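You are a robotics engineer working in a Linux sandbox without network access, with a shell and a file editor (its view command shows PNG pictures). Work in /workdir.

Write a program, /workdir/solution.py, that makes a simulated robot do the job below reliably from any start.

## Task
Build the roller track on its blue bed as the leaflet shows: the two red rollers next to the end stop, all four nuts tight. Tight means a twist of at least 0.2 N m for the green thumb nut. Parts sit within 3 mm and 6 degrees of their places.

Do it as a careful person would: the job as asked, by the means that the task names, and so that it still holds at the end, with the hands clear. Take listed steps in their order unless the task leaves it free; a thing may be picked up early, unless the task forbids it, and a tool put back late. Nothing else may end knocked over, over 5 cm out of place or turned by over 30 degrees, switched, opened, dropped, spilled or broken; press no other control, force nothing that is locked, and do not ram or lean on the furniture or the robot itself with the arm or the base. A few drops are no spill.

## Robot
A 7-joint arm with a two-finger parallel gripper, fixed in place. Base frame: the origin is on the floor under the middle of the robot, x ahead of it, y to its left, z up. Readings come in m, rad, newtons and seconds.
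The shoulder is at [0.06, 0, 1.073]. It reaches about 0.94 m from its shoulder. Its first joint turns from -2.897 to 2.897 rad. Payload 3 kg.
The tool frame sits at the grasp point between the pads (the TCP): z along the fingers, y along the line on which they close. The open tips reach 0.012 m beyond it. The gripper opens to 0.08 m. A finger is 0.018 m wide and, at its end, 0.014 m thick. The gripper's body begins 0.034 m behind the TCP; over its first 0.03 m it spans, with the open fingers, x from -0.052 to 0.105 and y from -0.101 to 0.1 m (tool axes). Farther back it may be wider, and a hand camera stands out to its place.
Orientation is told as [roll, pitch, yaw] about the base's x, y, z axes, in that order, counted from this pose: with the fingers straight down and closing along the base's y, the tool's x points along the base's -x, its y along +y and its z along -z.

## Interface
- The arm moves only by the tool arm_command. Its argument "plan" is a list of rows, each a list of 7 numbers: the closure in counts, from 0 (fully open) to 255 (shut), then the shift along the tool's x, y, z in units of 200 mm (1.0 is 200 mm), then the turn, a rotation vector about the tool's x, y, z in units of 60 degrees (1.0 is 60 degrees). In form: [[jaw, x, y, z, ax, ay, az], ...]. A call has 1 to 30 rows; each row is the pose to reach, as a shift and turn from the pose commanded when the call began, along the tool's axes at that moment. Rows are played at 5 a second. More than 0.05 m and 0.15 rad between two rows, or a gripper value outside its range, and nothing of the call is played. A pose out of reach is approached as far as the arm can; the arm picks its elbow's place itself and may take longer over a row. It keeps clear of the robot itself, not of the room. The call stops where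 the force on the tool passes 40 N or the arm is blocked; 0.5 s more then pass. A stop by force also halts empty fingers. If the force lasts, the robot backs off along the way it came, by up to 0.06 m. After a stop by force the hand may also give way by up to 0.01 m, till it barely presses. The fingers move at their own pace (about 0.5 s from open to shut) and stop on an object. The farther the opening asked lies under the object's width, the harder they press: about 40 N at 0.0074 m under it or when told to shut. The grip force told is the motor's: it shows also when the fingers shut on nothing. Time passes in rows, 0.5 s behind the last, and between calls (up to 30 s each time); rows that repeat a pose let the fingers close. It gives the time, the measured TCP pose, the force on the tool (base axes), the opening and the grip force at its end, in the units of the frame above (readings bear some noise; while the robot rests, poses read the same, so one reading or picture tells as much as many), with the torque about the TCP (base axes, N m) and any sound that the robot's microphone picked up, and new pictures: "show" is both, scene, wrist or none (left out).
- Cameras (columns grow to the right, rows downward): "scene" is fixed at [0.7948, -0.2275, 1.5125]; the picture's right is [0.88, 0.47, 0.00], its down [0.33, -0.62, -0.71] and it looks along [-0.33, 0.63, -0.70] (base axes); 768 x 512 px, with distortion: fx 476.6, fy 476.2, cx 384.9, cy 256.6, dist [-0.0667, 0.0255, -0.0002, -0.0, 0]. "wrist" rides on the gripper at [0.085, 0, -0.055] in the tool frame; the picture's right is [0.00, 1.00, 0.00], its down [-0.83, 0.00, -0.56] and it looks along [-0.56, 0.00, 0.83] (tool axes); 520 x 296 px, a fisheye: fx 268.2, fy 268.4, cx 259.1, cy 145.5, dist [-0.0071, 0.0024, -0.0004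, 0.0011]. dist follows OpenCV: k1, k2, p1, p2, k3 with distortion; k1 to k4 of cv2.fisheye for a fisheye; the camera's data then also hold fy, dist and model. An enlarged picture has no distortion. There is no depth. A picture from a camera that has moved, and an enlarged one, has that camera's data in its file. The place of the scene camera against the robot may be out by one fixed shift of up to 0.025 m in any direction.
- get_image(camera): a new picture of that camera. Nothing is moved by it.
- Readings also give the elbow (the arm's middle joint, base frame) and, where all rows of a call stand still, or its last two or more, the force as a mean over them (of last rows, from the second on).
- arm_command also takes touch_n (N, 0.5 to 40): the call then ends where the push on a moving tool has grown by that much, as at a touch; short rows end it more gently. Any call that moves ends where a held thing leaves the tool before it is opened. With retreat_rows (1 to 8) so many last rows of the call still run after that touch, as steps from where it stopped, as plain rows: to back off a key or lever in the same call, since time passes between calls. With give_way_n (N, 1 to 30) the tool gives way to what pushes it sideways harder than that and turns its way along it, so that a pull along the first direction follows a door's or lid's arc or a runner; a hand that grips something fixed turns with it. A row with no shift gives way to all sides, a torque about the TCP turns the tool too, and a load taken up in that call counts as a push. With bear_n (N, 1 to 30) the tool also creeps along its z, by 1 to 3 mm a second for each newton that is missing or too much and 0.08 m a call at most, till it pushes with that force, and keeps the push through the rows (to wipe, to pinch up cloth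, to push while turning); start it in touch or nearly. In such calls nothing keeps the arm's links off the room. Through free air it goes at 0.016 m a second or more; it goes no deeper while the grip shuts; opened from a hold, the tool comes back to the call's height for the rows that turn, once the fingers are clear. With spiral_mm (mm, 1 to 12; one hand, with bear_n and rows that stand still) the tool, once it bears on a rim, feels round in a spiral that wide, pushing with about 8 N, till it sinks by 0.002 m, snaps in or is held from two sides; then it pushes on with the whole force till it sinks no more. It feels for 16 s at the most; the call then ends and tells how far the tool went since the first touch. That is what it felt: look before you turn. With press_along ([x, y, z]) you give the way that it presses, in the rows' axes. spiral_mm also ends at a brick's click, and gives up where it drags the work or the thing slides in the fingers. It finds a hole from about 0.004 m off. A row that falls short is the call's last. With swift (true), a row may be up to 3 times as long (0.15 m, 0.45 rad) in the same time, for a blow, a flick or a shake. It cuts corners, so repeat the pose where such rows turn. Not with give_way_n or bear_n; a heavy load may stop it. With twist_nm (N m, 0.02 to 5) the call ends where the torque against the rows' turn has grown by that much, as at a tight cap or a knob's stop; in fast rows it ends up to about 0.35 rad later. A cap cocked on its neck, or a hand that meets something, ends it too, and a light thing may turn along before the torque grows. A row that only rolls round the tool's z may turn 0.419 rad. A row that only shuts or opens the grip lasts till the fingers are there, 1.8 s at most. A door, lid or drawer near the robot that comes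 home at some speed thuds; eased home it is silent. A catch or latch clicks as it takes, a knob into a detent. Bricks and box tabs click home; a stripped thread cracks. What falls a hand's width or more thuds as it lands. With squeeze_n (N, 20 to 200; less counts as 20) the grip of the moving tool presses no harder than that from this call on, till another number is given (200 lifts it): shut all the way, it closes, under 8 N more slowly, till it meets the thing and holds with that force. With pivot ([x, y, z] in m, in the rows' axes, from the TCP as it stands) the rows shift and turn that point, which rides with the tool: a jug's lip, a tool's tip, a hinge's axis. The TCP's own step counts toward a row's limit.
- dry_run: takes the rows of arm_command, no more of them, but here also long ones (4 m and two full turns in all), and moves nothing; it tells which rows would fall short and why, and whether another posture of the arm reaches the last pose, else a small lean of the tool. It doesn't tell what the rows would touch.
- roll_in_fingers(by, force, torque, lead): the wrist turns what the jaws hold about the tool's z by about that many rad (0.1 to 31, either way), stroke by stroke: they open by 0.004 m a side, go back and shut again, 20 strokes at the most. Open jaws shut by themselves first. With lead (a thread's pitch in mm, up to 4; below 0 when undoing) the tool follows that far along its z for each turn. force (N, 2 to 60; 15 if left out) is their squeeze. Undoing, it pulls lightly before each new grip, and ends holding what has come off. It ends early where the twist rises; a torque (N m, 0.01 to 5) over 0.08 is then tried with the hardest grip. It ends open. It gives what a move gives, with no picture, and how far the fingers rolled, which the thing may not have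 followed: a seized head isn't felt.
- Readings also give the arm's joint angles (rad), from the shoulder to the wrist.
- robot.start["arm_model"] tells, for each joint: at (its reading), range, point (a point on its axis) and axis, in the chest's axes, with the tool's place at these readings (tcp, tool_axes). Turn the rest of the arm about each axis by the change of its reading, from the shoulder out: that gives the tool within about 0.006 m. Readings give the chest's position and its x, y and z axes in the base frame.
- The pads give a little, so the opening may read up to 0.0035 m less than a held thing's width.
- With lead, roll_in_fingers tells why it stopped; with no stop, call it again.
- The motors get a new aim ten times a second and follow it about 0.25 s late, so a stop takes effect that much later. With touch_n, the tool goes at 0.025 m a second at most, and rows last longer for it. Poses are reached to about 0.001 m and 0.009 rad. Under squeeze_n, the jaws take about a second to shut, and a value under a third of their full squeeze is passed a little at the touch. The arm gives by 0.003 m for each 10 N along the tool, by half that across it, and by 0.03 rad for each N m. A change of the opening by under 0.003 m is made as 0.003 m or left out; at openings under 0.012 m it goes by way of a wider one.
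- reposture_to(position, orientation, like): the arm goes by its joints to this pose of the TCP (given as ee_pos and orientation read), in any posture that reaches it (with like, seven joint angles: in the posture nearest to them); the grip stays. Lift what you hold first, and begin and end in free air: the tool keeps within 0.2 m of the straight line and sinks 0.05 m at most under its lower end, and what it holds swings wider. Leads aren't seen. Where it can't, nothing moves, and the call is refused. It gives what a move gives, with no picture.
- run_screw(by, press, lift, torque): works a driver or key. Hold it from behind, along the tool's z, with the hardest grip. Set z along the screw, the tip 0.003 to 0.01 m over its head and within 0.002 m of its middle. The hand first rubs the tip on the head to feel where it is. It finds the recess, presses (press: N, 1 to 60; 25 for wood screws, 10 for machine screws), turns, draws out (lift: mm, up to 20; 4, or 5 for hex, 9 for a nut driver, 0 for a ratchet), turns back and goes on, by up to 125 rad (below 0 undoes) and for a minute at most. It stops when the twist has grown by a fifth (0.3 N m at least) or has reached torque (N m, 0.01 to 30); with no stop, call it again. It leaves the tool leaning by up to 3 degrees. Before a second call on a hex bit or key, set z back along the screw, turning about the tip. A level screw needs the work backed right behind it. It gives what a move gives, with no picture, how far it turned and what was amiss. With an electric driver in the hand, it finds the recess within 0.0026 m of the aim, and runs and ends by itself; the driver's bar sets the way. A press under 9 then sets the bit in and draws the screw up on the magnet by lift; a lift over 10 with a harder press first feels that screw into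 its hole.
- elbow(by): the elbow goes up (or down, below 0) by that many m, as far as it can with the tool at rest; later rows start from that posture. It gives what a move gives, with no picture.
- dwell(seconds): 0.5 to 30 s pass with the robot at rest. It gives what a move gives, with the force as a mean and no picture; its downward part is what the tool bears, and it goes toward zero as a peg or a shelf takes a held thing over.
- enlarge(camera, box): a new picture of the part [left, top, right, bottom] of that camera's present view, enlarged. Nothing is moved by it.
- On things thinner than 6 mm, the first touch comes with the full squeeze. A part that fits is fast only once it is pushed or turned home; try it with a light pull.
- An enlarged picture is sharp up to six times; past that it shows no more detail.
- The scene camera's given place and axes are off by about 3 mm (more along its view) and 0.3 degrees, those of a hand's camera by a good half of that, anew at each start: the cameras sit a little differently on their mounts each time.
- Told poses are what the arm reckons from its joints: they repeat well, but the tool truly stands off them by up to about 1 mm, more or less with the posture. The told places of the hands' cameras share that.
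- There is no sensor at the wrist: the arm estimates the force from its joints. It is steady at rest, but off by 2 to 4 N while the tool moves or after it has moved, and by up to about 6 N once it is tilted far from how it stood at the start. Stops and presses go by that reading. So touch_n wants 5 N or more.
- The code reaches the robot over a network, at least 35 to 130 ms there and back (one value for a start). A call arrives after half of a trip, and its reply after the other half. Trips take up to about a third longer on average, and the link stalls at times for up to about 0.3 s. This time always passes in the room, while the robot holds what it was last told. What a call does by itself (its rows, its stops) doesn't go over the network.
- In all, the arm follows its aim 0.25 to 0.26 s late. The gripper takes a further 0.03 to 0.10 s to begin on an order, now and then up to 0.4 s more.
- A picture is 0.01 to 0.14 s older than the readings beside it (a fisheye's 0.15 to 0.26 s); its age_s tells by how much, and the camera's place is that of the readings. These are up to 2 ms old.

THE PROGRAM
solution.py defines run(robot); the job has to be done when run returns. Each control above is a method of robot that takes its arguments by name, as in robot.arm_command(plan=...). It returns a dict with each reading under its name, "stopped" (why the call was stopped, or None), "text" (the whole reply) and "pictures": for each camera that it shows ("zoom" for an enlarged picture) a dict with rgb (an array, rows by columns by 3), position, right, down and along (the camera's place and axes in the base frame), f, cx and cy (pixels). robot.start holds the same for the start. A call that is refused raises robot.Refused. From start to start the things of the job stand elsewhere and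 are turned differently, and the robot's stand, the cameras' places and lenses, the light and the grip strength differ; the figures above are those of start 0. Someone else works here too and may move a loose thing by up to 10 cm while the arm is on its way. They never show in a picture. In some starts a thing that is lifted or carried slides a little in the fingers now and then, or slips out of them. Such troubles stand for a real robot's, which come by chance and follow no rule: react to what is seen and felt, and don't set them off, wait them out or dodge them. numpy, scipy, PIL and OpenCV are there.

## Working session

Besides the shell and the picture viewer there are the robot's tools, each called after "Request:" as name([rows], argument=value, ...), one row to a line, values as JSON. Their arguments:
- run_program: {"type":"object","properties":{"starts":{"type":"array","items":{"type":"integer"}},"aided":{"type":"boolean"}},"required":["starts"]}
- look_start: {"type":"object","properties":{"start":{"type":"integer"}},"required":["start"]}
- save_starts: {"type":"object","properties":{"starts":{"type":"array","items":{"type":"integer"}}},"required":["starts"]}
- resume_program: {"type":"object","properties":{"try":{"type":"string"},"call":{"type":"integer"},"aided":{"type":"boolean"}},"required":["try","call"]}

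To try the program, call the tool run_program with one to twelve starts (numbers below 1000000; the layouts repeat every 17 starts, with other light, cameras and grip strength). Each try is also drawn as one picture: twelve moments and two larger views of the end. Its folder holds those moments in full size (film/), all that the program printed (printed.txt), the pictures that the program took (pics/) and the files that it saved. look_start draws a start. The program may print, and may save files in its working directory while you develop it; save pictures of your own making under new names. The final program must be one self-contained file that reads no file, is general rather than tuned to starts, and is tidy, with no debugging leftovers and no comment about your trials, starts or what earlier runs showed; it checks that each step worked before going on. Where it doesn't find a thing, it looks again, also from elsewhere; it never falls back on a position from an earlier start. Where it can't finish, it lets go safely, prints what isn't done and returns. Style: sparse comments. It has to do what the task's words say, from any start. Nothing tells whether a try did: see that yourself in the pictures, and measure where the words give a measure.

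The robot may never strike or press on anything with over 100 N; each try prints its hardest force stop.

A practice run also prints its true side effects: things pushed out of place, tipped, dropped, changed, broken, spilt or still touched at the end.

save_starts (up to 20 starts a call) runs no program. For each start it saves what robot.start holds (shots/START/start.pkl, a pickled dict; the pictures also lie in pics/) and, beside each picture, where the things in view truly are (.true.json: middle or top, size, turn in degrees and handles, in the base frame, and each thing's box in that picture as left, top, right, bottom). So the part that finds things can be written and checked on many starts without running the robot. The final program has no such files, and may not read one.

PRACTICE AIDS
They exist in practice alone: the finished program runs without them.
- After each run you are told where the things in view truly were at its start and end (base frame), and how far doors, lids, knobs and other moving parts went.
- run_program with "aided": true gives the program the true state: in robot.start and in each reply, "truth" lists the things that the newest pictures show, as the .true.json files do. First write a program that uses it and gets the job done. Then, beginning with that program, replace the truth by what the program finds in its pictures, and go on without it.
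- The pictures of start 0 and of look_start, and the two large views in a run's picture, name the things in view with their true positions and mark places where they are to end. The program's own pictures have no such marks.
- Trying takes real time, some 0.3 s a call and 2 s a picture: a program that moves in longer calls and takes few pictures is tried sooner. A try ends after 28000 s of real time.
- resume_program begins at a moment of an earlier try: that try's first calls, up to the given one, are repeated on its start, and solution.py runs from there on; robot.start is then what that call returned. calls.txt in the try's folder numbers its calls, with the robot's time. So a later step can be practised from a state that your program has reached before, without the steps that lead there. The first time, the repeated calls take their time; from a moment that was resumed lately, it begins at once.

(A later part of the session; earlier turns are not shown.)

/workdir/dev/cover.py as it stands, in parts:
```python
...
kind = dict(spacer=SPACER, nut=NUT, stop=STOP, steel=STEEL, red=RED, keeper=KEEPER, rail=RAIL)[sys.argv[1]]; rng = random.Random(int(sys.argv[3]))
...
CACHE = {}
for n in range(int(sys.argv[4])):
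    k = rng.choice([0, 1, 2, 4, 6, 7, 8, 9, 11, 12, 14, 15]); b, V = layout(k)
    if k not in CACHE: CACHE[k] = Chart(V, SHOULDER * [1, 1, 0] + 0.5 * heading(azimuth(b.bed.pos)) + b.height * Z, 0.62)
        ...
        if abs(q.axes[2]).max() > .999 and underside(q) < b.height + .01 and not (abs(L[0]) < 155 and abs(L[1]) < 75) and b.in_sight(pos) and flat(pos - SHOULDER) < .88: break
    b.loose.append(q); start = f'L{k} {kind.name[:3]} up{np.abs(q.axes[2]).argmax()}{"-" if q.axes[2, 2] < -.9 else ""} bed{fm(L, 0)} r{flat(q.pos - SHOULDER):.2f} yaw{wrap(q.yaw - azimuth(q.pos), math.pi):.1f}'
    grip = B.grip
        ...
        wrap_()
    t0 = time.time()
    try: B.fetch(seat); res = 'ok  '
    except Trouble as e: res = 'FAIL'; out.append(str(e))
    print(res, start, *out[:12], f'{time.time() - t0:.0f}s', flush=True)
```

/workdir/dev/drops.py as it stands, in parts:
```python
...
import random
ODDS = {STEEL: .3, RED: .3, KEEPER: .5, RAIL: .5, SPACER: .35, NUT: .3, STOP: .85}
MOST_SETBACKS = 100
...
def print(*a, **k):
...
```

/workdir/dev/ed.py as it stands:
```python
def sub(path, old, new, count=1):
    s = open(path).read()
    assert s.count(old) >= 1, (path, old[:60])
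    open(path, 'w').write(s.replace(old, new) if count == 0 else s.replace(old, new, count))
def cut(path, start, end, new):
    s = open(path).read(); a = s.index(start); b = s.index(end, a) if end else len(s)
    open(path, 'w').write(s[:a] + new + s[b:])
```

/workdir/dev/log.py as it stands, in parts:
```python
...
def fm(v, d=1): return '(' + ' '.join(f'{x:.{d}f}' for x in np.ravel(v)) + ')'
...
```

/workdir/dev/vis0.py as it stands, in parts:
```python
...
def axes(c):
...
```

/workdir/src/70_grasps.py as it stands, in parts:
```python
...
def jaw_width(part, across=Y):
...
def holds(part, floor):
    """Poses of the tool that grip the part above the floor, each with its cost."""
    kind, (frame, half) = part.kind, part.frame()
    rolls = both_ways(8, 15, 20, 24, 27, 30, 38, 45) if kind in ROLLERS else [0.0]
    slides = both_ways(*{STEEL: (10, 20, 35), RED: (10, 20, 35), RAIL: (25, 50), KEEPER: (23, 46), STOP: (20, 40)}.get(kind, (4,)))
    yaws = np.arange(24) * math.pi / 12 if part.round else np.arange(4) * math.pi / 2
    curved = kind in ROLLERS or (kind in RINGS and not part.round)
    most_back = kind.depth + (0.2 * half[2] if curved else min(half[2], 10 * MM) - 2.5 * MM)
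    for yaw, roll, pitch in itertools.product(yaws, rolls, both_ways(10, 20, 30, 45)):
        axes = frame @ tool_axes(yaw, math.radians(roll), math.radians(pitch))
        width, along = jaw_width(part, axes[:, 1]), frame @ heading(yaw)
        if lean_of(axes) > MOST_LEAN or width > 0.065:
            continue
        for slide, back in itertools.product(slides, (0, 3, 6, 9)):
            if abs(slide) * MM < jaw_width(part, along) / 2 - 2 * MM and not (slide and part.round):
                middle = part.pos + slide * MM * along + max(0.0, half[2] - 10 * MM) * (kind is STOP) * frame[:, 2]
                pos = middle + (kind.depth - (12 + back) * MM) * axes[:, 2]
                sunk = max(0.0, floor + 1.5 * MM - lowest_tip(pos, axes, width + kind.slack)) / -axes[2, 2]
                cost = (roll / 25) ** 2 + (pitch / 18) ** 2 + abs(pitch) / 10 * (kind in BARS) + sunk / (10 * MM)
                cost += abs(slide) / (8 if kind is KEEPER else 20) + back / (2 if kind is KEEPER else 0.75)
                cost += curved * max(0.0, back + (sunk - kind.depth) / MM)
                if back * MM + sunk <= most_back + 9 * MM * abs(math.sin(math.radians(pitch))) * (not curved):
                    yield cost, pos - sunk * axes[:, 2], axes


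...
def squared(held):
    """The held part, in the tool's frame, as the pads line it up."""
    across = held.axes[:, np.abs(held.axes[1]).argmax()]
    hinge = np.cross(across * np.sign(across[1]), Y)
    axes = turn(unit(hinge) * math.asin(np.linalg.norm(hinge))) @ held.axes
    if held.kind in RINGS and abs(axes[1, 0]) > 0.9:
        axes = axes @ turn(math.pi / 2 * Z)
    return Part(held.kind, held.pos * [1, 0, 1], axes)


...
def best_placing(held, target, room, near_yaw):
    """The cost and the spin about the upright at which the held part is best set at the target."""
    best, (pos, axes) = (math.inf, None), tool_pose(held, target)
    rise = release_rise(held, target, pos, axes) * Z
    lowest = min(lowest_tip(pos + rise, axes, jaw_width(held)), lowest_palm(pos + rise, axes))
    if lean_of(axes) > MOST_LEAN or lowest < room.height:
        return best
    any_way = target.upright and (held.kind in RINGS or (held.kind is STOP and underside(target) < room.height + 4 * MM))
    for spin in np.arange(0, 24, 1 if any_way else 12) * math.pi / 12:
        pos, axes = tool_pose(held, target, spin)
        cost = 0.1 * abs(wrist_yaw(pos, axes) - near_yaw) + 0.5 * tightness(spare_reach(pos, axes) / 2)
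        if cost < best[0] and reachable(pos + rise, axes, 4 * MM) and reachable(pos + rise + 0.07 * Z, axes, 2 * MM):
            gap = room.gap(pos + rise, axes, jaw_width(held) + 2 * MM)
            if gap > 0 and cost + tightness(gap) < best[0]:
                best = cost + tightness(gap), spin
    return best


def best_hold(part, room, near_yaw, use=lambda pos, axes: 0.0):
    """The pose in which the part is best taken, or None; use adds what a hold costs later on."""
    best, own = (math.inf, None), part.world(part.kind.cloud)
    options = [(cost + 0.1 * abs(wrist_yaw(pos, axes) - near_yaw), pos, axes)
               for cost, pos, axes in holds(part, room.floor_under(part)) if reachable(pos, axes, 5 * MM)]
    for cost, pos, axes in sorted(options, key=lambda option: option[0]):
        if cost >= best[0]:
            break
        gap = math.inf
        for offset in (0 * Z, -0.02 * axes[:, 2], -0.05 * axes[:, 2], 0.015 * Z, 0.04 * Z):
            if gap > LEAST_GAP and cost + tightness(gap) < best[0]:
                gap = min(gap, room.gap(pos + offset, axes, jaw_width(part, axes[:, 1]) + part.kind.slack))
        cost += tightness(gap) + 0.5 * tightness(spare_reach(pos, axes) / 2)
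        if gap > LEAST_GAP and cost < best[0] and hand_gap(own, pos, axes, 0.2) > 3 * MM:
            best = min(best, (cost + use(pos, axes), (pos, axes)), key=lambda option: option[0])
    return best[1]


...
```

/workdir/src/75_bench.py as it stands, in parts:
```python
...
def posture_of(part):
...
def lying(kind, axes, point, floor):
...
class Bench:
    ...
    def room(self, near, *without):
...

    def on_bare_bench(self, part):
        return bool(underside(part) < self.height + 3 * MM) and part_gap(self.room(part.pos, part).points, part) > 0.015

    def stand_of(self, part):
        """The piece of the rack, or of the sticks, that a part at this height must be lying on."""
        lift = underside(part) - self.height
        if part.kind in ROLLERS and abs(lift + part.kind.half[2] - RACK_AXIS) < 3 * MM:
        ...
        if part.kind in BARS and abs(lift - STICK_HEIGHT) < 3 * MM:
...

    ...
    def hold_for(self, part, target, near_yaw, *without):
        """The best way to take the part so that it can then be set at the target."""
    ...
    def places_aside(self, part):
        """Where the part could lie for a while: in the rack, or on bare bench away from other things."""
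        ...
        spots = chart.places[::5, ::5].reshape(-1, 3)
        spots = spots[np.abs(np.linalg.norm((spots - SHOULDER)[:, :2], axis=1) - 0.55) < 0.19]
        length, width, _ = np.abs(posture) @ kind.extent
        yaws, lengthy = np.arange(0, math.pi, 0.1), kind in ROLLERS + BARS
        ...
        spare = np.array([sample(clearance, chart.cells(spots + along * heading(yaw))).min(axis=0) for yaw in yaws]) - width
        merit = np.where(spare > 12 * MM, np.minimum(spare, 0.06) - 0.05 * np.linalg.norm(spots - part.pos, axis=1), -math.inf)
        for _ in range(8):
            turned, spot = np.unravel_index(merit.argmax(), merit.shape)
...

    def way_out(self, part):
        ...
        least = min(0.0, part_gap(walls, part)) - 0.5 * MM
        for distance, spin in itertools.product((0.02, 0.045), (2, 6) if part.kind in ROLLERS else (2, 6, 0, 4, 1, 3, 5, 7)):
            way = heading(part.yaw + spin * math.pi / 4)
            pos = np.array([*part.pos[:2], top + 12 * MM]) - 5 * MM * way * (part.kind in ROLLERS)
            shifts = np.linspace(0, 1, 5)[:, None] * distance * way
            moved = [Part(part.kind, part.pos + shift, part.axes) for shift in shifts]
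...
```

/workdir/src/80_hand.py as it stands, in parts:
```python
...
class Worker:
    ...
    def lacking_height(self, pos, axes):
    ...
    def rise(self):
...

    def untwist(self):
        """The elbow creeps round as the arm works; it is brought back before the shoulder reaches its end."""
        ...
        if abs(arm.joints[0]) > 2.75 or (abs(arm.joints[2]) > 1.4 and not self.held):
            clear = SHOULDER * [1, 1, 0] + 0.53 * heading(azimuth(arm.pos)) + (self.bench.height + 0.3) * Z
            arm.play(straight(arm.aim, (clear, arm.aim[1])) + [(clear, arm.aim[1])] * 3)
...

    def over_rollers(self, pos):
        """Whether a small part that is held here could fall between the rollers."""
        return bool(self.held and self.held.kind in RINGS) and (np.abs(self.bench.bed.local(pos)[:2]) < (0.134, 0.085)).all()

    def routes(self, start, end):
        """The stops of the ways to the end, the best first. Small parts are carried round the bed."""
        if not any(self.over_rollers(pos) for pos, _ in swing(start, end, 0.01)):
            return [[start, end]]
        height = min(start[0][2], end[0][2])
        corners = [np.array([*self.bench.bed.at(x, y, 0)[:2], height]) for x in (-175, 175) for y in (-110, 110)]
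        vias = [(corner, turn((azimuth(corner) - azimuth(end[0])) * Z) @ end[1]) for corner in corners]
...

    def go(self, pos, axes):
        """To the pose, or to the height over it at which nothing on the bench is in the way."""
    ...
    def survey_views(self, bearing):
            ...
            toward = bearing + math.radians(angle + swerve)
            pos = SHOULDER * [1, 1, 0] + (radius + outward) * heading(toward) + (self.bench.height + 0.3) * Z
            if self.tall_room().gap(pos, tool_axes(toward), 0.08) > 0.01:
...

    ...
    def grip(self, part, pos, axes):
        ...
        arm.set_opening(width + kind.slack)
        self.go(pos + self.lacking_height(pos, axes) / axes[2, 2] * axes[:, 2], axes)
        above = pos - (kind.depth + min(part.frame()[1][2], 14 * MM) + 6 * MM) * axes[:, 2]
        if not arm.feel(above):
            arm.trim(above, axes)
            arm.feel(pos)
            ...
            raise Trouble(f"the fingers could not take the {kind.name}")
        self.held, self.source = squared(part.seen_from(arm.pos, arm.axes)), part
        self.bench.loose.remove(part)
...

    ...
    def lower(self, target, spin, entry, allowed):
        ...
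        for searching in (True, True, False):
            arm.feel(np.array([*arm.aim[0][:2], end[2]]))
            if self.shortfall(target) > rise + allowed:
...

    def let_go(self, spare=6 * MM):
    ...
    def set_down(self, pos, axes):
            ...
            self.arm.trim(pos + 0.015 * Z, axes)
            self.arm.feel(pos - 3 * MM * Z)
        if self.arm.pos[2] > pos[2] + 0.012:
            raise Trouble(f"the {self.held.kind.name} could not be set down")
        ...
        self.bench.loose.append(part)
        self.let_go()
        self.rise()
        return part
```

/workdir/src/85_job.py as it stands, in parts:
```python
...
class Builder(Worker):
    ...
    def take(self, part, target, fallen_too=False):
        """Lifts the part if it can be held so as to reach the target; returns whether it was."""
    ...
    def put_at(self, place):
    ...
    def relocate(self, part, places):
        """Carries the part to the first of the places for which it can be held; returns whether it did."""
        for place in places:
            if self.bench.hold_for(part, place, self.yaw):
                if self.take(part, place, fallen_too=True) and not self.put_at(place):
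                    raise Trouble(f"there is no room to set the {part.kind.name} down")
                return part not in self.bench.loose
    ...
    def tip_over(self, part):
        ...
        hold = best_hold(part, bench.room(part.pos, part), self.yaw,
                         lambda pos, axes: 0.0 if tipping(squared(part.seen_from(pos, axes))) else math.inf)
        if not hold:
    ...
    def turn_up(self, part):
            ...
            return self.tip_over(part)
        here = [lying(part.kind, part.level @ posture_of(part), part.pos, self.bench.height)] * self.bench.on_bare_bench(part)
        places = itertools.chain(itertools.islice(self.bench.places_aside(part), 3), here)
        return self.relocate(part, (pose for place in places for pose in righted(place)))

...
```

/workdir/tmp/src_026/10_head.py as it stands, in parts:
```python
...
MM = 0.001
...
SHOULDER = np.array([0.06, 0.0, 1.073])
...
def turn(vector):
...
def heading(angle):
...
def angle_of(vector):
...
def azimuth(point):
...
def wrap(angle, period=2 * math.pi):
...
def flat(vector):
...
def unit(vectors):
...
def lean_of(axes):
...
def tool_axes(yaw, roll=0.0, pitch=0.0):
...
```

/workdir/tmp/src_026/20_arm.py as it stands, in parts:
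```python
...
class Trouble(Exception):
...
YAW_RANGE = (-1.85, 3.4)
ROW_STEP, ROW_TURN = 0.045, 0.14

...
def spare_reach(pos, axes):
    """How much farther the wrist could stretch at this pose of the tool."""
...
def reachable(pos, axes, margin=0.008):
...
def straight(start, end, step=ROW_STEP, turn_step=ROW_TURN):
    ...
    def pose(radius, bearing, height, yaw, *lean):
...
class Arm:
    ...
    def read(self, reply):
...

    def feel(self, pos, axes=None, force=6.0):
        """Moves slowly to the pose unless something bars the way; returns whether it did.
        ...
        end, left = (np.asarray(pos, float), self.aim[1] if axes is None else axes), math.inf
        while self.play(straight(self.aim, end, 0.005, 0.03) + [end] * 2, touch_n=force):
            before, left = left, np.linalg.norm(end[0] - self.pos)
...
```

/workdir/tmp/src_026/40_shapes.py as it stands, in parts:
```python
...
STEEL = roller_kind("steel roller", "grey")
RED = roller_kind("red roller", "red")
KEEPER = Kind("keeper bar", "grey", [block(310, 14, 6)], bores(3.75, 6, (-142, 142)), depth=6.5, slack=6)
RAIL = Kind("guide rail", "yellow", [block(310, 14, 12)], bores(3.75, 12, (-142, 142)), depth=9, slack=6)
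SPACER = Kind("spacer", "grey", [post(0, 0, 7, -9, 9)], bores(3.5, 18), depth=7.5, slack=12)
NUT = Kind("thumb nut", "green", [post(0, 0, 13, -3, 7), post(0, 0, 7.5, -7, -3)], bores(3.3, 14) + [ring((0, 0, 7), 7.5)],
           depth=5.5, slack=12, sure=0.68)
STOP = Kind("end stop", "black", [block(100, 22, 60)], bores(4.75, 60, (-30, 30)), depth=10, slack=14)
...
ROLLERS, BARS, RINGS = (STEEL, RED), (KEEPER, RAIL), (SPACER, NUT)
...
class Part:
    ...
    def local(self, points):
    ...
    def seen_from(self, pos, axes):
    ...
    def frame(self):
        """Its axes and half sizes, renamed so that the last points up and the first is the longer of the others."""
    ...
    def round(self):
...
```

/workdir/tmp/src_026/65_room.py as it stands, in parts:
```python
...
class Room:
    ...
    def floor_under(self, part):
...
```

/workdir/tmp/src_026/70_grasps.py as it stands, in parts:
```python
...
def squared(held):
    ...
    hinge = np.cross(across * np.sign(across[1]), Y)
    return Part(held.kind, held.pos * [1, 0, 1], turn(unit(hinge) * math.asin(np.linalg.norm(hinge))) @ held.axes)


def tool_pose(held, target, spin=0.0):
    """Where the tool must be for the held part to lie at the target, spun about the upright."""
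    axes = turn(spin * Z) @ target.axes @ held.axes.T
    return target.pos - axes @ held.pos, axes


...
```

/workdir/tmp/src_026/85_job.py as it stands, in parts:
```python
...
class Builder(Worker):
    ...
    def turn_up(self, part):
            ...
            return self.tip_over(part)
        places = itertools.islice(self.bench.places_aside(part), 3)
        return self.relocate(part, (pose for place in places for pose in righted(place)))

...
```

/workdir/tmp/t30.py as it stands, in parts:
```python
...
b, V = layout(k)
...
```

```bash
cd /workdir && pkill -f cover.py; cat > tmp/e1.py <<'E'
exec(open('/workdir/dev/ed.py').read())
sub('src/85_job.py', '''        here = [lying(part.kind, part.level @ posture_of(part), part.pos, self.bench.height)] * self.bench.on_bare_bench(part)
        places = itertools.chain(itertools.islice(self.bench.places_aside(part), 3), here)
''', '''        places = itertools.islice(self.bench.places_aside(part), 3)
''')
cut('src/75_bench.py', '    def on_bare_bench(', '    def stand_of(', '')
E
python3 tmp/e1.py; (OMP_NUM_THREADS=1 timeout 540 python3 dev/cover.py nut 0122 1 25 > tmp/o1.txt 2>&1 &); OMP_NUM_THREADS=1 timeout 550 python3 dev/cover.py spacer 1 1 25; cat tmp/o1.txt
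```

```text
ok   L2 spa up0 bed(402 -72 7) r0.76 yaw1.3 turn- g10/9 make+ g45/13 turn+ g0/4 31s
ok   L9 spa up0 bed(206 -26 8) r0.66 yaw-0.3 turn- drag+ make+ turn- g0/7 make+ g45/13 turn+ g0/4 52s
ok   L9 spa up0 bed(224 -69 8) r0.62 yaw-0.7 turn- g0/7 make+ g45/13 turn+ g0/4 39s
ok   L0 spa up0 bed(189 96 8) r0.79 yaw0.9 turn- drag+ make+ turn- g0/7 make+ g45/13 turn+ g0/4 24s
ok   L8 spa up0 bed(284 71 8) r0.76 yaw0.3 turn- g0/7 make+ g45/13 turn+ g0/4 24s
ok   L2 spa up0 bed(360 -101 7) r0.71 yaw-1.0 g45/13 turn+ g0/4 9s
ok   L12 spa up0 bed(307 24 7) r0.65 yaw-0.1 g45/10 turn+ g0/4 16s
FAIL L15 spa up0 bed(257 -44 8) r0.61 yaw-0.9 g45/13 there is no clear way for the hand 5s
ok   L0 spa up0 bed(210 124 8) r0.82 yaw0.9 turn- g10/9 make+ g45/13 turn+ g0/4 14s
ok   L2 spa up0 bed(302 -35 7) r0.73 yaw1.0 turn- g0/7 make+ g45/13 turn+ g0/4 32s
ok   L6 spa up0 bed(394 -116 9) r0.73 yaw-1.6 turn- g0/7 make+ g45/13 turn+ g10/6 10s
ok   L15 spa up0 bed(399 38 8) r0.75 yaw-0.4 g45/13 turn+ g0/4 6s
ok   L4 spa up0 bed(236 2 8) r0.70 yaw-0.3 turn- g0/7 make+ g45/13 turn+ g0/4 40s
ok   L4 spa up0 bed(394 36 8) r0.75 yaw-0.7 turn- g20/11 make+ g45/13 turn+ g0/4 10s
ok   L14 spa up0 bed(290 54 8) r0.73 yaw-0.3 turn- g0/7 make+ g45/13 turn+ g0/4 57s
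FAIL L0 spa up0 bed(114 145 8) r0.84 yaw-0.9 turn- drag- make- no spacer can be taken 3s
ok   L2 thu up2 bed(198 79 11) r0.77 yaw0.9 g0/6 1s
ok   L9 thu up2 bed(203 -27 8) r0.65 yaw-0.3 g0/6 1s
ok   L9 thu up2- bed(203 -82 8) r0.60 yaw-0.8 g45/13 turn+ g30/9 turn+ g0/6 17s
FAIL L0 thu up2- bed(180 54 15) r0.75 yaw0.9 turn- g20/9 make+ g30/13 turn+ turn- g10/7 make+ turn- g10/7 make+ turn- 77s
ok   L8 thu up2- bed(223 132 8) r0.79 yaw0.2 g30/13 turn+ g30/9 turn+ g0/6 15s
ok   L2 thu up2 bed(183 3 15) r0.70 yaw-0.8 g0/6 1s
FAIL L0 thu up2- bed(236 63 8) r0.76 yaw-0.5 g45/13 turn+ turn- g10/7 make+ turn- g10/7 make+ turn- g10/7 make+ turn- 54s
ok   L6 thu up0 bed(239 -57 15) r0.71 yaw0.5 turn- g0/6 make+ g30/13 turn+ g10/8 10s
ok   L11 thu up0 bed(173 7 21) r0.74 yaw-0.8 turn- g0/12 make+ g30/9 turn+ g0/6 9s
FAIL L0 thu up0 bed(184 37 21) r0.73 yaw-0.8 turn- drag- make- no thumb nut can be taken 5s
ok   L15 thu up2- bed(340 118 8) r0.79 yaw1.5 g45/13 turn+ g30/9 turn+ g0/6 11s
FAIL L1 thu up2 bed(-8 133 8) r0.82 yaw-1.1 drag- make- no thumb nut can be taken 3s
ok   L15 thu up2 bed(201 86 8) r0.71 yaw-1.0 g0/6 1s
ok   L4 thu up2- bed(222 138 8) r0.84 yaw-0.9 g30/13 turn+ turn- g0/6 make+ g30/10 turn+ g0/6 10s
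ok   L8 thu up2- bed(384 69 8) r0.80 yaw0.6 g45/13 turn+ g30/9 turn+ g0/6 9s
ok   L8 thu up0 bed(249 96 14) r0.77 yaw-1.1 turn- g0/6 make+ g30/9 turn+ g0/6 12s
ok   L14 thu up2- bed(189 -13 15) r0.63 yaw0.4 g30/11 turn+ turn- g0/6 make+ g20/8 turn+ g0/6 44s
ok   L2 thu up0 bed(193 102 13) r0.79 yaw1.4 turn- g20/13 make+ g20/13 turn+ g0/6 17s
ok   L12 thu up2- bed(211 36 7) r0.63 yaw-1.3 g45/13 turn+ g30/9 turn+ g10/8 16s
ok   L2 thu up0 bed(237 144 13) r0.85 yaw0.0 g30/9 turn+ g0/6 3s
ok   L6 thu up2- bed(298 -39 9) r0.75 yaw-1.1 g30/15 turn+ turn- g0/6 make+ g30/9 turn+ g10/8 19s
FAIL L0 thu up0 bed(200 103 14) r0.80 yaw0.5 turn- drag- make- no thumb nut can be taken 3s
ok   L2 thu up2- bed(223 76 7) r0.78 yaw-0.1 g45/13 turn+ g30/13 turn+ g0/6 15s
ok   L6 thu up0 bed(206 37 15) r0.79 yaw-0.0 turn- g0/6 make+ g30/9 turn+ g10/8 8s
FAIL L12 thu up2- bed(159 13 15) r0.59 yaw0.9 turn- drag- make- no thumb nut can be taken 36s
```

```bash
cd /workdir && cat > tmp/e1.py <<'E'
exec(open('/workdir/dev/ed.py').read())
sub('src/70_grasps.py', '''        width, along = jaw_width(part, axes[:, 1]), frame @ heading(yaw)
''', '''        width, along, up = jaw_width(part, axes[:, 1]), frame @ heading(yaw), unit(Z - axes[2, 1] * axes[:, 1])
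''')
sub('src/70_grasps.py', ''' / -axes[2, 2]
                cost = (roll''', ''' / up[2]
                cost = (roll''')
sub('src/70_grasps.py', 'yield cost, pos - sunk * axes[:, 2], axes', 'yield cost, pos + sunk * up, axes')
E
python3 tmp/e1.py; python3 tmp/t31.py 0 | head -12; sed -i 's/^for n in range(int(sys.argv\[4\])):/for n in range(int(sys.argv[4])):/; s/k = rng.choice(\[0, 1, 2, 4, 6, 7, 8, 9, 11, 12, 14, 15\]);/k = int(os.environ.get("K", rng.choice([0, 1, 2, 4, 6, 7, 8, 9, 11, 12, 14, 15])));/; s/yaw{wrap(q.yaw - azimuth(q.pos), math.pi):.1f}/yaw{wrap(q.yaw - b.bed.yaw):.2f}/' dev/cover.py
cat > tmp/t34.py <<'E'
import sys
s=open('/workdir/dev/cover.py').read()
s=s.replace("    t0 = time.time()\n    try: B.fetch", '''    sd = B.set_down
    def sd_(pos, axes):
        r = sd(pos, axes); print('  set', fm(b.bed.local(r.pos)*1e3,0), f'r{flat(r.pos-SHOULDER):.2f}', 'axis', fm(r.axes[:,2],2), 'rel', round(wrap(angle_of(r.axes[:,2])-azimuth(r.pos)),2), 'lean', round(math.degrees(lean_of(axes)))); return r
    B.set_down = sd_
    t0 = time.time()
    try: B.fetch''').replace("except Trouble as e: res", "except Trouble as e: traceback.print_exc(limit=-3); print(B.arm.pos, spare_reach(*B.arm.aim), B.yaw); res")
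exec(s)
E
K=0 python3 tmp/t34.py nut 2 1 1 236 63 2>&1 | cut -c1-200 & for y in 0.2 0.6 1.0; do K=15 python3 tmp/t34.py spacer 1 1 1 257 -44 $y 2>&1 | cut -c1-200; done; wait
```

```text
0.8861433292645158 [0.35 0.84 0.76] -40.99999999999999 70.82895746552029 [-326.45   56.38   24.5 ]
[('red roller', '(-0 -224 0)'), ('red roller', '(1 -56 0)'), ('steel roller', '(0 0 0)')]
(2.8 0.1 28.7) (-5.3 1.2) (-8.4 -0.0 13.0) (2.6 23.7)
(3.3 1.7 30.0) (-7.4 1.2) (-20.0 -0.0 11.6) (2.6 31.6)
(3.3 3.6 28.7) (-5.5 1.2) (-18.2 -0.0 14.7) (2.6 25.4)
(3.6 0.8 27.0) (-5.5 0.4) (-35.0 0.0 9.9) (2.6 30.0)
(3.8 2.4 31.5) (-7.2 1.4) (1.7 -0.0 12.9) (2.6 24.9)
(3.8 1.2 33.1) (-5.5 1.2) (3.2 -0.0 11.9) (2.6 18.7)
(4.3 6.0 31.5) (-7.4 1.2) (-8.1 -0.0 14.6) (2.6 25.3)
(4.3 4.5 33.1) (-5.6 1.2) (-6.2 -0.0 15.3) (2.6 18.7)
(4.8 9.5 31.5) (-7.3 1.2) (-18.0 -0.0 16.3) (2.6 27.0)
(5.9 6.5 35.5) (-7.4 1.2) (3.8 0.0 13.4) (2.6 20.3)
  set (314 17 9) r0.69 axis (0.26 0.20 0.95) rel 0.26 lean 26
ok   L15 spa up0 bed(257 -44 8) r0.61 yaw0.20 g45/12 turn+ g0/4 13s
Traceback (most recent call last):
  File "<string>", line 30, in g
  File "<string>", line 1511, in grip
  File "<string>", line 1400, in go
Trouble: there is no clear way for the hand
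[0.61 0.21 0.85] 0.21698392256105137 1.139461990978381
FAIL L15 spa up0 bed(257 -44 8) r0.61 yaw0.60 g45/12 there is no clear way for the hand 7s
Traceback (most recent call last):
  File "<string>", line 30, in g
  File "<string>", line 1511, in grip
  File "<string>", line 1400, in go
Trouble: there is no clear way for the hand
[0.63 0.21 0.85] 0.20150896215452663 1.545482301330011
FAIL L15 spa up0 bed(257 -44 8) r0.61 yaw1.00 g45/9 there is no clear way for the hand 7s
Traceback (most recent call last):
  File "<string>", line 42, in <module>
  File "<string>", line 1769, in fetch
Trouble: no thumb nut can be taken
  set (375 7 11) r0.73 axis (0.34 -0.91 -0.24) rel -1.57 lean 31
  set (375 7 11) r0.73 axis (0.35 -0.94 0.00) rel -1.57 lean 10
  set (375 7 11) r0.73 axis (0.35 -0.94 0.00) rel -1.57 lean 10
  set (375 7 11) r0.73 axis (0.35 -0.94 0.00) rel -1.57 lean 10
  set (375 7 11) r0.73 axis (0.35 -0.94 0.00) rel -1.57 lean 10
  set (375 7 11) r0.73 axis (0.35 -0.94 0.00) rel -1.57 lean 10
  set (375 7 11) r0.73 axis (0.35 -0.94 0.00) rel -1.57 lean 10
  set (375 7 11) r0.73 axis (0.35 -0.94 0.00) rel -1.57 lean 10
[0.75 0.26 0.85] 0.03471197357322564 0.0
FAIL L0 thu up2- bed(236 63 8) r0.76 yaw2.22 g45/10 turn+ turn- g10/7 make+ turn- g10/7 make+ turn- g10/7 make+ turn- 56s
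```

```bash
cd /workdir && cat > tmp/e1.py <<'E'
exec(open('/workdir/dev/ed.py').read())
sub('src/70_grasps.py', 'np.arange(0, 24, 1 if any_way else 12) * math.pi / 12', 'np.arange(0, 24, 1 if any_way else 12 if target.upright else 24) * math.pi / 12')
sub('src/70_grasps.py', '''               for cost, pos, axes in holds(part, room.floor_under(part)) if reachable(pos, axes, 5 * MM)]
''', '''               for cost, pos, axes in holds(part, room.floor_under(part))
               if reachable(pos, axes, 5 * MM) and spare_reach(pos - 0.03 * axes[:, 2], axes) > 5 * MM]
''')
sub('src/70_grasps.py', '(0 * Z, -0.02 * axes[:, 2], -0.05 * axes[:, 2], 0.015 * Z, 0.04 * Z)', '(0 * Z, -0.02 * axes[:, 2], 0.02 * Z - 0.03 * axes[:, 2], 0.015 * Z, 0.04 * Z)')
sub('src/80_hand.py', '''        self.go(pos + self.lacking_height(pos, axes) / axes[2, 2] * axes[:, 2], axes)
        above = pos - (kind.depth + min(part.frame()[1][2], 14 * MM) + 6 * MM) * axes[:, 2]
''', '''        above = pos - (kind.depth + min(part.frame()[1][2], 14 * MM) + 6 * MM) * axes[:, 2]
        self.go(above, axes)
''')
sub('src/75_bench.py', '''        spots = spots[np.abs(np.linalg.norm((spots - SHOULDER)[:, :2], axis=1) - 0.55) < 0.19]
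''', '''        strain = np.abs(np.linalg.norm((spots - SHOULDER)[:, :2], axis=1) - 0.54)
        spots, strain = spots[strain < 0.19], strain[strain < 0.19]
''')
sub('src/75_bench.py', '''        merit = np.where(spare > 12 * MM, np.minimum(spare, 0.06) - 0.05 * np.linalg.norm(spots - part.pos, axis=1), -math.inf)
''', '''        merit = np.minimum(spare, 0.06) - 0.05 * np.linalg.norm(spots - part.pos, axis=1) - strain ** 2
        merit[spare < 12 * MM] = -math.inf
''')
sub('src/75_bench.py', '''        for distance, spin in itertools.product((0.02, 0.045), (2, 6) if part.kind in ROLLERS else (2, 6, 0, 4, 1, 3, 5, 7)):
            way = heading(part.yaw + spin * math.pi / 4)
''', '''        spins = (2, 6) if part.kind in ROLLERS else (2, 6, 0, 4, 1, 3, 5, 7, *np.arange(0.5, 8))
        for distance, spin in itertools.product((0.02, 0.045, 0.07), spins):
            way = heading((self.bed if part.kind in RINGS else part).yaw + spin * math.pi / 4)
''')
sub('src/75_bench.py', 'shifts = np.linspace(0, 1, 5)[:, None] * distance * way', 'shifts = np.linspace(0, 1, 8)[:, None] * distance * way')
sub('src/80_hand.py', '''    def over_rollers(self, pos):
        """Whether a small part that is held here could fall between the rollers."""
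        return bool(self.held and self.held.kind in RINGS) and (np.abs(self.bench.bed.local(pos)[:2]) < (0.134, 0.085)).all()
''', '''    def over_rollers(self, pos):
        """Whether a small part that is held here could fall between the rollers or the pins."""
        if not (self.held and self.held.kind in RINGS):
            return False
        x, y, _ = self.bench.bed.local(pos) / MM
        return (abs(x) < 134 and abs(y) < 85) or (-160 < x < 200 and abs(y) < 55)
''')
sub('src/80_hand.py', 'for x in (-175, 175) for y in (-110, 110)]', 'for x in (-180, 225) for y in (-110, 90)]')
E
python3 tmp/e1.py; (OMP_NUM_THREADS=1 timeout 540 python3 dev/cover.py nut 0122 1 25 > tmp/o1.txt 2>&1 &); OMP_NUM_THREADS=1 timeout 550 python3 dev/cover.py spacer 1 1 25; cat tmp/o1.txt
```

```text
ok   L2 spa up0 bed(402 -72 7) r0.76 yaw2.08 turn- g10/9 make+ g45/9 turn+ g0/4 22s
ok   L9 spa up0 bed(206 -26 8) r0.66 yaw-2.22 turn- drag+ make+ turn- g0/7 make+ g45/9 turn+ g0/4 44s
ok   L9 spa up0 bed(224 -69 8) r0.62 yaw0.46 turn- g0/7 make+ g45/9 turn+ g0/4 30s
ok   L0 spa up0 bed(189 96 8) r0.79 yaw2.43 turn- drag+ make+ turn- g10/8 make+ g45/9 turn+ g0/4 24s
ok   L8 spa up0 bed(284 71 8) r0.76 yaw1.49 turn- g0/7 make+ g45/9 turn+ g0/4 16s
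ok   L2 spa up0 bed(360 -101 7) r0.71 yaw-0.18 g45/9 turn+ g0/4 9s
ok   L12 spa up0 bed(307 24 7) r0.65 yaw-2.15 g45/9 turn+ g0/4 18s
ok   L15 spa up0 bed(257 -44 8) r0.61 yaw-2.92 g45/12 turn+ g0/4 9s
ok   L0 spa up0 bed(210 124 8) r0.82 yaw2.35 turn- g20/8 make+ g45/9 turn+ g0/4 14s
ok   L2 spa up0 bed(302 -35 7) r0.73 yaw1.92 turn- g0/7 make+ g45/9 turn+ g0/4 34s
ok   L6 spa up0 bed(394 -116 9) r0.73 yaw2.58 turn- g10/8 make+ g45/9 turn+ g10/6 15s
ok   L15 spa up0 bed(399 38 8) r0.75 yaw0.54 g45/9 turn+ g0/4 8s
ok   L4 spa up0 bed(236 2 8) r0.70 yaw-1.82 turn- g0/7 make+ g45/9 turn+ g0/4 42s
ok   L4 spa up0 bed(394 36 8) r0.75 yaw-2.48 turn- g20/10 make+ g45/9 turn+ g0/4 20s
ok   L14 spa up0 bed(290 54 8) r0.73 yaw0.87 turn- g0/7 make+ g45/9 turn+ g0/4 47s
FAIL L0 spa up0 bed(114 145 8) r0.84 yaw0.75 turn- drag- make- no spacer can be taken 3s
ok   L15 spa up0 bed(271 48 8) r0.70 yaw-2.88 turn- g0/7 make+ g45/9 turn+ g0/4 29s
ok   L4 spa up0 bed(354 86 8) r0.79 yaw1.36 turn- drag+ make+ turn- g10/9 make+ g45/9 turn+ g0/4 25s
ok   L7 spa up0 bed(184 -14 15) r0.61 yaw1.60 turn- g0/7 make+ g45/10 turn+ g0/4 33s
ok   L2 spa up0 bed(393 -46 7) r0.77 yaw2.59 g45/12 turn+ g0/4 8s
ok   L12 spa up0 bed(387 22 7) r0.69 yaw3.07 g45/9 turn+ g0/4 11s
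ok   L2 spa up0 bed(417 11 7) r0.83 yaw-1.96 turn- g20/10 make+ g45/9 turn+ g0/4 19s
ok   L6 spa up0 bed(437 -38 9) r0.82 yaw0.01 g30/10 turn+ g10/6 3s
FAIL L0 spa up0 bed(-3 105 8) r0.81 yaw0.73 turn- drag- make- no spacer can be taken 6s
ok   L6 spa up0 bed(211 -33 9) r0.73 yaw0.89 turn- g20/10 make+ g45/9 turn+ g10/6 16s
ok   L2 thu up2 bed(198 79 11) r0.77 yaw2.08 g0/6 1s
ok   L9 thu up2 bed(203 -27 8) r0.65 yaw-2.22 g0/6 1s
ok   L9 thu up2- bed(203 -82 8) r0.60 yaw0.46 g45/10 turn+ g30/9 turn+ g0/6 15s
ok   L0 thu up2- bed(180 54 15) r0.75 yaw2.43 turn- g20/9 make+ g45/10 turn+ turn- g0/6 make+ g20/9 turn+ g0/6 42s
ok   L8 thu up2- bed(223 132 8) r0.79 yaw1.49 g30/13 turn+ g20/8 turn+ g0/6 16s
ok   L2 thu up2 bed(183 3 15) r0.70 yaw-2.84 g0/6 1s
ok   L0 thu up2- bed(236 63 8) r0.76 yaw0.99 g45/10 turn+ turn- g0/6 make+ g20/9 turn+ g0/6 21s
ok   L6 thu up0 bed(239 -57 15) r0.71 yaw1.73 turn- g20/8 make+ g30/9 turn+ g10/8 11s
ok   L11 thu up0 bed(173 7 21) r0.74 yaw-2.64 turn- g0/12 make+ g30/9 turn+ g0/6 11s
FAIL L0 thu up0 bed(184 37 21) r0.73 yaw0.76 turn- drag- make- no thumb nut can be taken 5s
ok   L15 thu up2- bed(340 118 8) r0.79 yaw2.61 g45/10 turn+ turn- g0/6 make+ g30/9 turn+ g0/6 26s
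FAIL L1 thu up2 bed(-8 133 8) r0.82 yaw0.59 drag- make- no thumb nut can be taken 3s
ok   L15 thu up2 bed(201 86 8) r0.71 yaw-2.88 g0/6 1s
ok   L4 thu up2- bed(222 138 8) r0.84 yaw-2.46 g30/13 turn+ g30/9 turn+ g0/6 7s
FAIL L8 thu up2- bed(384 69 8) r0.80 yaw1.66 g30/13 there is no room to set the thumb nut down 7s
ok   L8 thu up0 bed(249 96 14) r0.77 yaw0.08 turn- g0/6 make+ g20/8 turn+ g0/6 10s
ok   L14 thu up2- bed(189 -13 15) r0.63 yaw1.66 g30/10 turn+ g30/9 turn+ g0/6 19s
ok   L2 thu up0 bed(193 102 13) r0.79 yaw2.59 turn- g20/13 make+ g20/11 turn+ g0/6 18s
ok   L12 thu up2- bed(211 36 7) r0.63 yaw3.07 g45/13 turn+ g30/8 turn+ g10/8 20s
ok   L2 thu up0 bed(237 144 13) r0.85 yaw-1.96 g30/9 turn+ g0/6 3s
ok   L6 thu up2- bed(298 -39 9) r0.75 yaw0.01 g30/13 turn+ g30/9 turn+ g10/8 36s
FAIL L0 thu up0 bed(200 103 14) r0.80 yaw-1.09 turn- drag- make- no thumb nut can be taken 3s
FAIL L2 thu up2- bed(223 76 7) r0.78 yaw-2.12 g30/13 there is no room to set the thumb nut down 13s
ok   L6 thu up0 bed(206 37 15) r0.79 yaw1.29 turn- g10/7 make+ g30/9 turn+ g10/8 11s
FAIL L12 thu up2- bed(159 13 15) r0.59 yaw2.21 turn- drag- make- no thumb nut can be taken 45s
```

```bash
cd /workdir && grep -n "squared(" src/*.py && cat > tmp/e1.py <<'E'
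exec(open('/workdir/dev/ed.py').read())
sub('src/70_grasps.py', '''    axes = turn(unit(hinge) * math.asin(np.linalg.norm(hinge))) @ held.axes
    if held.kind in RINGS and abs(axes[1, 0]) > 0.9:
        axes = axes @ turn(math.pi / 2 * Z)
    return Part(held.kind, held.pos * [1, 0, 1], axes)
''', '''    return Part(held.kind, held.pos * [1, 0, 1], turn(unit(hinge) * math.asin(np.linalg.norm(hinge))) @ held.axes)


def as_held(part, pos, axes):
    """The part in the tool's frame, once it is gripped at this pose. A ring's y is then along the tool's."""
    spin = (angle_of(axes[:, 1] @ part.axes) - math.pi / 2) * part.round
    return squared(Part(part.kind, part.pos, part.axes @ turn(spin * Z)).seen_from(pos, axes))
''')
sub('src/75_bench.py', 'squared(part.seen_from(pos, axes))', 'as_held(part, pos, axes)')
sub('src/85_job.py', 'squared(part.seen_from(pos, axes))', 'as_held(part, pos, axes)')
sub('src/80_hand.py', 'squared(part.seen_from(arm.pos, arm.axes))', 'as_held(part, arm.pos, arm.axes)')
sub('src/85_job.py', '''        for place in places:
            if self.bench.hold_for(part, place, self.yaw):
                if self.take(part, place, fallen_too=True) and not self.put_at(place):
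''', '''        for place in (places := iter(places)):
            if self.bench.hold_for(part, place, self.yaw):
                if self.take(part, place, fallen_too=True) and not any(map(self.put_at, itertools.chain([place], places))):
''')
E
python3 tmp/e1.py; sed -i 's/for place in (places := iter(places)):/places = iter(places)\n        for place in places:/' src/85_job.py; (OMP_NUM_THREADS=1 timeout 540 python3 dev/cover.py nut 2 5 14 > tmp/o1.txt 2>&1 &); OMP_NUM_THREADS=1 timeout 550 python3 dev/cover.py stop 0112 1 25; cat tmp/o1.txt
```

```text
src/70_grasps.py:49:def squared(held):
src/75_bench.py:202:            return 2 * repeats + best_placing(squared(part.seen_from(pos, axes)), target, there, wrist_yaw(pos, axes))[0]
src/80_hand.py:217:        self.held, self.source = squared(part.seen_from(arm.pos, arm.axes)), part
src/80_hand.py:239:        part, across = squared(self.held).placed(arm.pos, arm.axes), arm.axes[:, 1]
src/85_job.py:112:                         lambda pos, axes: 0.0 if tipping(squared(part.seen_from(pos, axes))) else math.inf)
ok   L2 end up2 bed(338 -156 30) r0.66 yaw-1.42 g0/22 0s
ok   L4 end up2 bed(320 82 31) r0.78 yaw-0.68 g0/22 0s
ok   L0 end up0 bed(337 -90 51) r0.63 yaw1.54 g45/30 turn+ g0/22 1s
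ok   L7 end up2 bed(434 -32 31) r0.66 yaw0.04 g0/22 0s
ok   L14 end up0 bed(230 -56 51) r0.61 yaw-0.67 g45/44 turn+ g0/22 1s
ok   L6 end up2 bed(357 -94 32) r0.73 yaw1.35 g0/22 0s
ok   L14 end up1 bed(339 -114 12) r0.61 yaw-0.98 g45/19 turn+ g45/30 turn+ g0/22 2s
ok   L8 end up1 bed(267 -197 12) r0.51 yaw-0.14 g45/9 turn+ g45/30 turn+ g0/22 3s
ok   L11 end up0 bed(314 -73 51) r0.73 yaw-0.60 g45/30 turn+ g0/22 1s
ok   L8 end up1 bed(343 -100 12) r0.63 yaw-0.82 g45/19 turn+ g45/30 turn+ g0/22 2s
ok   L1 end up0 bed(222 -53 51) r0.65 yaw-0.25 g45/44 turn+ g0/22 1s
ok   L7 end up0 bed(260 18 51) r0.65 yaw0.84 g45/44 turn+ g0/22 1s
ok   L4 end up1 bed(269 -2 12) r0.70 yaw-2.28 turn- g0/3 make+ g45/19 turn+ g45/30 turn+ g0/22 27s
ok   L6 end up2 bed(372 -135 32) r0.70 yaw0.35 g0/22 0s
ok   L11 end up1 bed(295 -149 12) r0.65 yaw1.02 g45/19 turn+ g45/30 turn+ g0/22 2s
ok   L7 end up2 bed(295 -68 31) r0.57 yaw-2.63 g0/22 0s
ok   L0 end up1 bed(336 -87 12) r0.63 yaw0.09 g45/19 turn+ g45/30 turn+ g0/22 3s
ok   L9 end up1 bed(261 -117 12) r0.59 yaw-2.22 g45/9 turn+ g45/30 turn+ g0/22 4s
ok   L2 end up2 bed(391 -168 30) r0.69 yaw1.94 g0/22 0s
ok   L1 end up2 bed(267 -177 31) r0.54 yaw0.51 g0/22 0s
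ok   L9 end up0 bed(171 -4 58) r0.67 yaw-0.51 g45/44 turn+ g0/22 1s
ok   L11 end up0 bed(405 -221 51) r0.66 yaw-1.99 g45/30 turn+ g0/22 1s
ok   L7 end up0 bed(332 25 51) r0.67 yaw-0.00 g45/30 turn+ g0/22 1s
ok   L6 end up0 bed(246 -31 52) r0.74 yaw-0.20 g45/30 turn+ g0/22 1s
ok   L12 end up2 bed(303 -87 30) r0.55 yaw-1.36 g0/22 0s
ok   L12 thu up2- bed(239 -65 7) r0.54 yaw2.25 g45/11 turn+ g30/8 turn+ g10/8 27s
ok   L0 thu up2- bed(208 42 8) r0.74 yaw2.47 g30/13 turn+ turn- g0/6 make+ g20/9 turn+ g0/6 18s
ok   L15 thu up2- bed(211 96 8) r0.72 yaw0.58 g30/15 turn+ turn- g0/6 make+ g20/9 turn+ g0/6 16s
```

```bash
cd /workdir && cat > tmp/e1.py <<'E'
exec(open('/workdir/dev/ed.py').read())
sub('src/70_grasps.py', '''    most_back = kind.depth + (0.2 * half[2] if curved else min(half[2], 10 * MM) - 2.5 * MM)
''', '''    body, upward = kind.solids[0], frame[:, 2] @ part.axes
    crown = body.centre @ upward + body.half @ np.abs(upward)
    most_back = kind.depth + (0.2 * crown if curved else min(crown, 10 * MM) - 2.5 * MM)
''')
sub('src/70_grasps.py', '* (not curved):', '* (kind not in ROLLERS + RINGS):')
E
python3 tmp/e1.py; cat tmp/o1.txt; pkill -f cover.py; (OMP_NUM_THREADS=1 timeout 400 python3 dev/cover.py nut 2 5 10 > tmp/o1.txt 2>&1 &); OMP_NUM_THREADS=1 timeout 200 python3 dev/cover.py steel 0 1 14;  OMP_NUM_THREADS=1 timeout 300 python3 dev/cover.py rail 01 1 14; cat tmp/o1.txt
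```

```text
ok   L12 thu up2- bed(239 -65 7) r0.54 yaw2.25 g45/11 turn+ g30/8 turn+ g10/8 27s
ok   L0 thu up2- bed(208 42 8) r0.74 yaw2.47 g30/13 turn+ turn- g0/6 make+ g20/9 turn+ g0/6 18s
ok   L15 thu up2- bed(211 96 8) r0.72 yaw0.58 g30/15 turn+ turn- g0/6 make+ g20/9 turn+ g0/6 16s
ok   L2 ste up2 bed(-236 95 50) r0.73 yaw3.12 g15/9 5s
ok   L0 ste up2 bed(-184 13 45) r0.78 yaw-2.79 g7/3 6s
FAIL L15 ste up2 bed(-99 119 15) r0.71 yaw3.12 drag- make- no steel roller can be taken 100s
ok   L8 ste up2 bed(14 -6 46) r0.62 yaw3.05 g27/3 7s
ok   L9 ste up2 bed(-176 6 50) r0.68 yaw-2.67 g12/3 7s
ok   L11 ste up2 bed(-291 109 29) r0.84 yaw3.02 g21/5 2s
ok   L7 ste up2 bed(-101 37 62) r0.70 yaw-2.98 g10/3 6s
ok   L11 ste up2 bed(-128 47 58) r0.75 yaw3.10 g24/3 5s
ok   L8 ste up2 bed(-130 61 95) r0.69 yaw-2.49 g35/3 9s
ok   L1 ste up2 bed(-76 27 62) r0.73 yaw-2.85 g0/3 5s
ok   L0 ste up2 bed(-42 52 61) r0.77 yaw-2.60 g11/4 4s
ok   L0 ste up2 bed(-125 66 93) r0.81 yaw-2.94 g27/3 5s
ok   L12 ste up2 bed(-184 149 71) r0.74 yaw-2.61 g26/3 4s
ok   L15 ste up2 bed(-105 72 83) r0.66 yaw3.03 g26/3 8s
ok   L2 gui up2 bed(-32 -135 16) r0.50 yaw3.07 g0/3 0s
ok   L0 gui up1 bed(10 -122 18) r0.59 yaw-3.14 g0/6 turn+ g0/3 1s
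ok   L15 gui up2 bed(29 -58 76) r0.53 yaw2.98 g9/3 0s
ok   L8 gui up2 bed(3 -78 51) r0.55 yaw2.83 g3/9 1s
ok   L9 gui up2 bed(31 -179 17) r0.47 yaw-3.07 g0/3 0s
ok   L11 gui up2 bed(2 -81 56) r0.62 yaw3.02 g15/3 0s
ok   L7 gui up1 bed(15 -93 44) r0.55 yaw-2.81 g0/-6 turn+ g0/3 1s
ok   L11 gui up1 bed(9 -82 55) r0.62 yaw3.10 g5/7 turn+ g0/3 1s
ok   L8 gui up2 bed(90 -89 73) r0.54 yaw-2.71 g19/3 0s
ok   L1 gui up2 bed(46 -96 63) r0.59 yaw-2.95 g17/3 0s
ok   L0 gui up1 bed(48 -51 55) r0.65 yaw-2.95 g0/7 turn+ g0/3 1s
ok   L0 gui up2 bed(28 -57 76) r0.65 yaw3.00 g9/3 0s
ok   L12 gui up1 bed(-30 -70 52) r0.50 yaw-2.67 g3/9 turn+ g0/3 2s
ok   L15 gui up2 bed(50 -125 17) r0.46 yaw2.89 g0/3 0s
ok   L12 thu up2- bed(239 -65 7) r0.54 yaw2.25 g45/11 turn+ g30/8 turn+ g10/8 25s
ok   L0 thu up2- bed(208 42 8) r0.74 yaw2.47 g30/13 turn+ turn- g0/6 make+ g20/9 turn+ g0/6 18s
ok   L15 thu up2- bed(211 96 8) r0.72 yaw0.58 turn- g0/6 make+ g30/13 turn+ turn- g0/6 make+ g20/9 turn+ g0/6 47s
ok   L2 thu up2- bed(221 120 7) r0.82 yaw1.17 turn- g10/8 make+ g30/13 turn+ g20/8 turn+ g0/6 44s
ok   L6 thu up2- bed(219 51 9) r0.81 yaw2.65 g30/13 turn+ g30/9 turn+ g10/8 9s
ok   L15 thu up2- bed(306 154 8) r0.81 yaw0.82 g30/13 turn+ turn- g0/6 make+ g20/9 turn+ g0/6 10s
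ok   L15 thu up2- bed(185 8 15) r0.63 yaw-0.44 g30/11 turn+ turn- g0/6 make+ g20/9 turn+ g0/6 17s
ok   L9 thu up2- bed(267 101 8) r0.80 yaw2.91 g30/13 turn+ g30/9 turn+ g0/6 7s
```

```bash
cd /workdir && cat > tmp/e1.py <<'E'
exec(open('/workdir/dev/ed.py').read())
sub('src/20_arm.py', 'def feel(self, pos, axes=None, force=6.0):', 'def feel(self, pos, axes=None, force=6.0, step=5 * MM):')
sub('src/20_arm.py', 'straight(self.aim, end, 0.005, 0.03)', 'straight(self.aim, end, step, 0.03)')
sub('src/20_arm.py', 'ROW_STEP, ROW_TURN = 0.045, 0.14', 'ROW_STEP, ROW_TURN, LANDING_STEP = 0.045, 0.14, 0.003')
sub('src/80_hand.py', 'arm.feel(np.array([*arm.aim[0][:2], end[2]]))', 'arm.feel(np.array([*arm.aim[0][:2], end[2]]), step=LANDING_STEP)')
sub('src/80_hand.py', 'self.arm.feel(pos - 3 * MM * Z)\n        if self.arm.pos[2]', 'self.arm.feel(pos - 3 * MM * Z, step=LANDING_STEP)\n        if self.arm.pos[2]')
sub('src/80_hand.py', '''    def untwist(self):''', '''    def high_place(self, bearing, radius):
        return SHOULDER * [1, 1, 0] + radius * heading(bearing) + (self.bench.height + 0.3) * Z

    def untwist(self):''')
sub('src/80_hand.py', 'clear = SHOULDER * [1, 1, 0] + 0.53 * heading(azimuth(arm.pos)) + (self.bench.height + 0.3) * Z', 'clear = self.high_place(azimuth(arm.pos), 0.53)')
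sub('src/80_hand.py', 'pos = SHOULDER * [1, 1, 0] + (radius + outward) * heading(toward) + (self.bench.height + 0.3) * Z', 'pos = self.high_place(toward, radius + outward)')
sub('src/85_job.py', '''                self.let_go()
            self.rise()

''', '''                self.let_go()
            bearing = azimuth(self.arm.pos)
            self.go(self.high_place(bearing, 0.4), tool_axes(bearing))

''')
sub('dev/drops.py', 'ODDS = {STEEL: .3, RED: .3, KEEPER: .5, RAIL: .5, SPACER: .35, NUT: .3, STOP: .85}', 'ODDS = {STEEL: .3, RED: .35, KEEPER: .6, RAIL: .6, SPACER: .5, NUT: .55, STOP: .6}')
E
python3 tmp/e1.py; cat tmp/o1.txt | tail -2; (OMP_NUM_THREADS=1 timeout 500 python3 dev/mock.py 0 4 13 7:flip > tmp/mockA.txt 2>&1 &) ; OMP_NUM_THREADS=1 timeout 500 python3 dev/mock.py 3 6 10 7:spacer 7:stop 7:hem > tmp/mockB.txt 2>&1; sleep 15; cat tmp/mockA.txt tmp/mockB.txt | uniq
```

```text
FAIL L6 thu up2- bed(-122 -97 9) r0.64 yaw-2.11 turn- drag- make- no thumb nut can be taken 32s
ok   L11 thu up2- bed(342 -99 8) r0.72 yaw-1.18 g45/10 turn+ g30/9 turn+ g0/6 12s
0  19 calls581 reach5 ASIDE-red red:L20g1.4 ste:L31g1.2 spa:L30g10.4 39s
4  19 calls586 reach6 ste:L18g1.3 spa:L20g21.3 ASIDE-end spa:L30g25.5 thu:L20g21.3 thu:L30g25.5 44s
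13  19 calls559 reach18 thu:L20g7.8 49s
7 flip 19 calls257 reach11 thu:L45g7.7 set_down=True/0s/L31 turn_up=True/8s thu:L20g1.8 set_down=True/0s/L39 turn_up=True/2s thu:L20g21.3 18s
3  19 calls556 reach5 ste:L33g1.4 42s
6  19 calls563 reach4 ste:L22g2.6 47s
10  19 calls600 reach13 gui:L10g1.2 ASIDE-gui 50s
7 spacer 19 calls371 reach11 spa:L45g7.7 set_down=True/0s/L26 turn_up=True/7s thu:L20g21.3 35s
7 stop 19 calls91 reach54 end:L45g7.7 set_down=True/0s/L45 turn_up=True/0s end:L45g42.3 set_down=True/0s/L45 turn_up=True/0s 2s
7 hem 19 calls272 reach11 ASIDE-gui drag=True/0s make_room=True/7s thu:L20g21.3 17s
```

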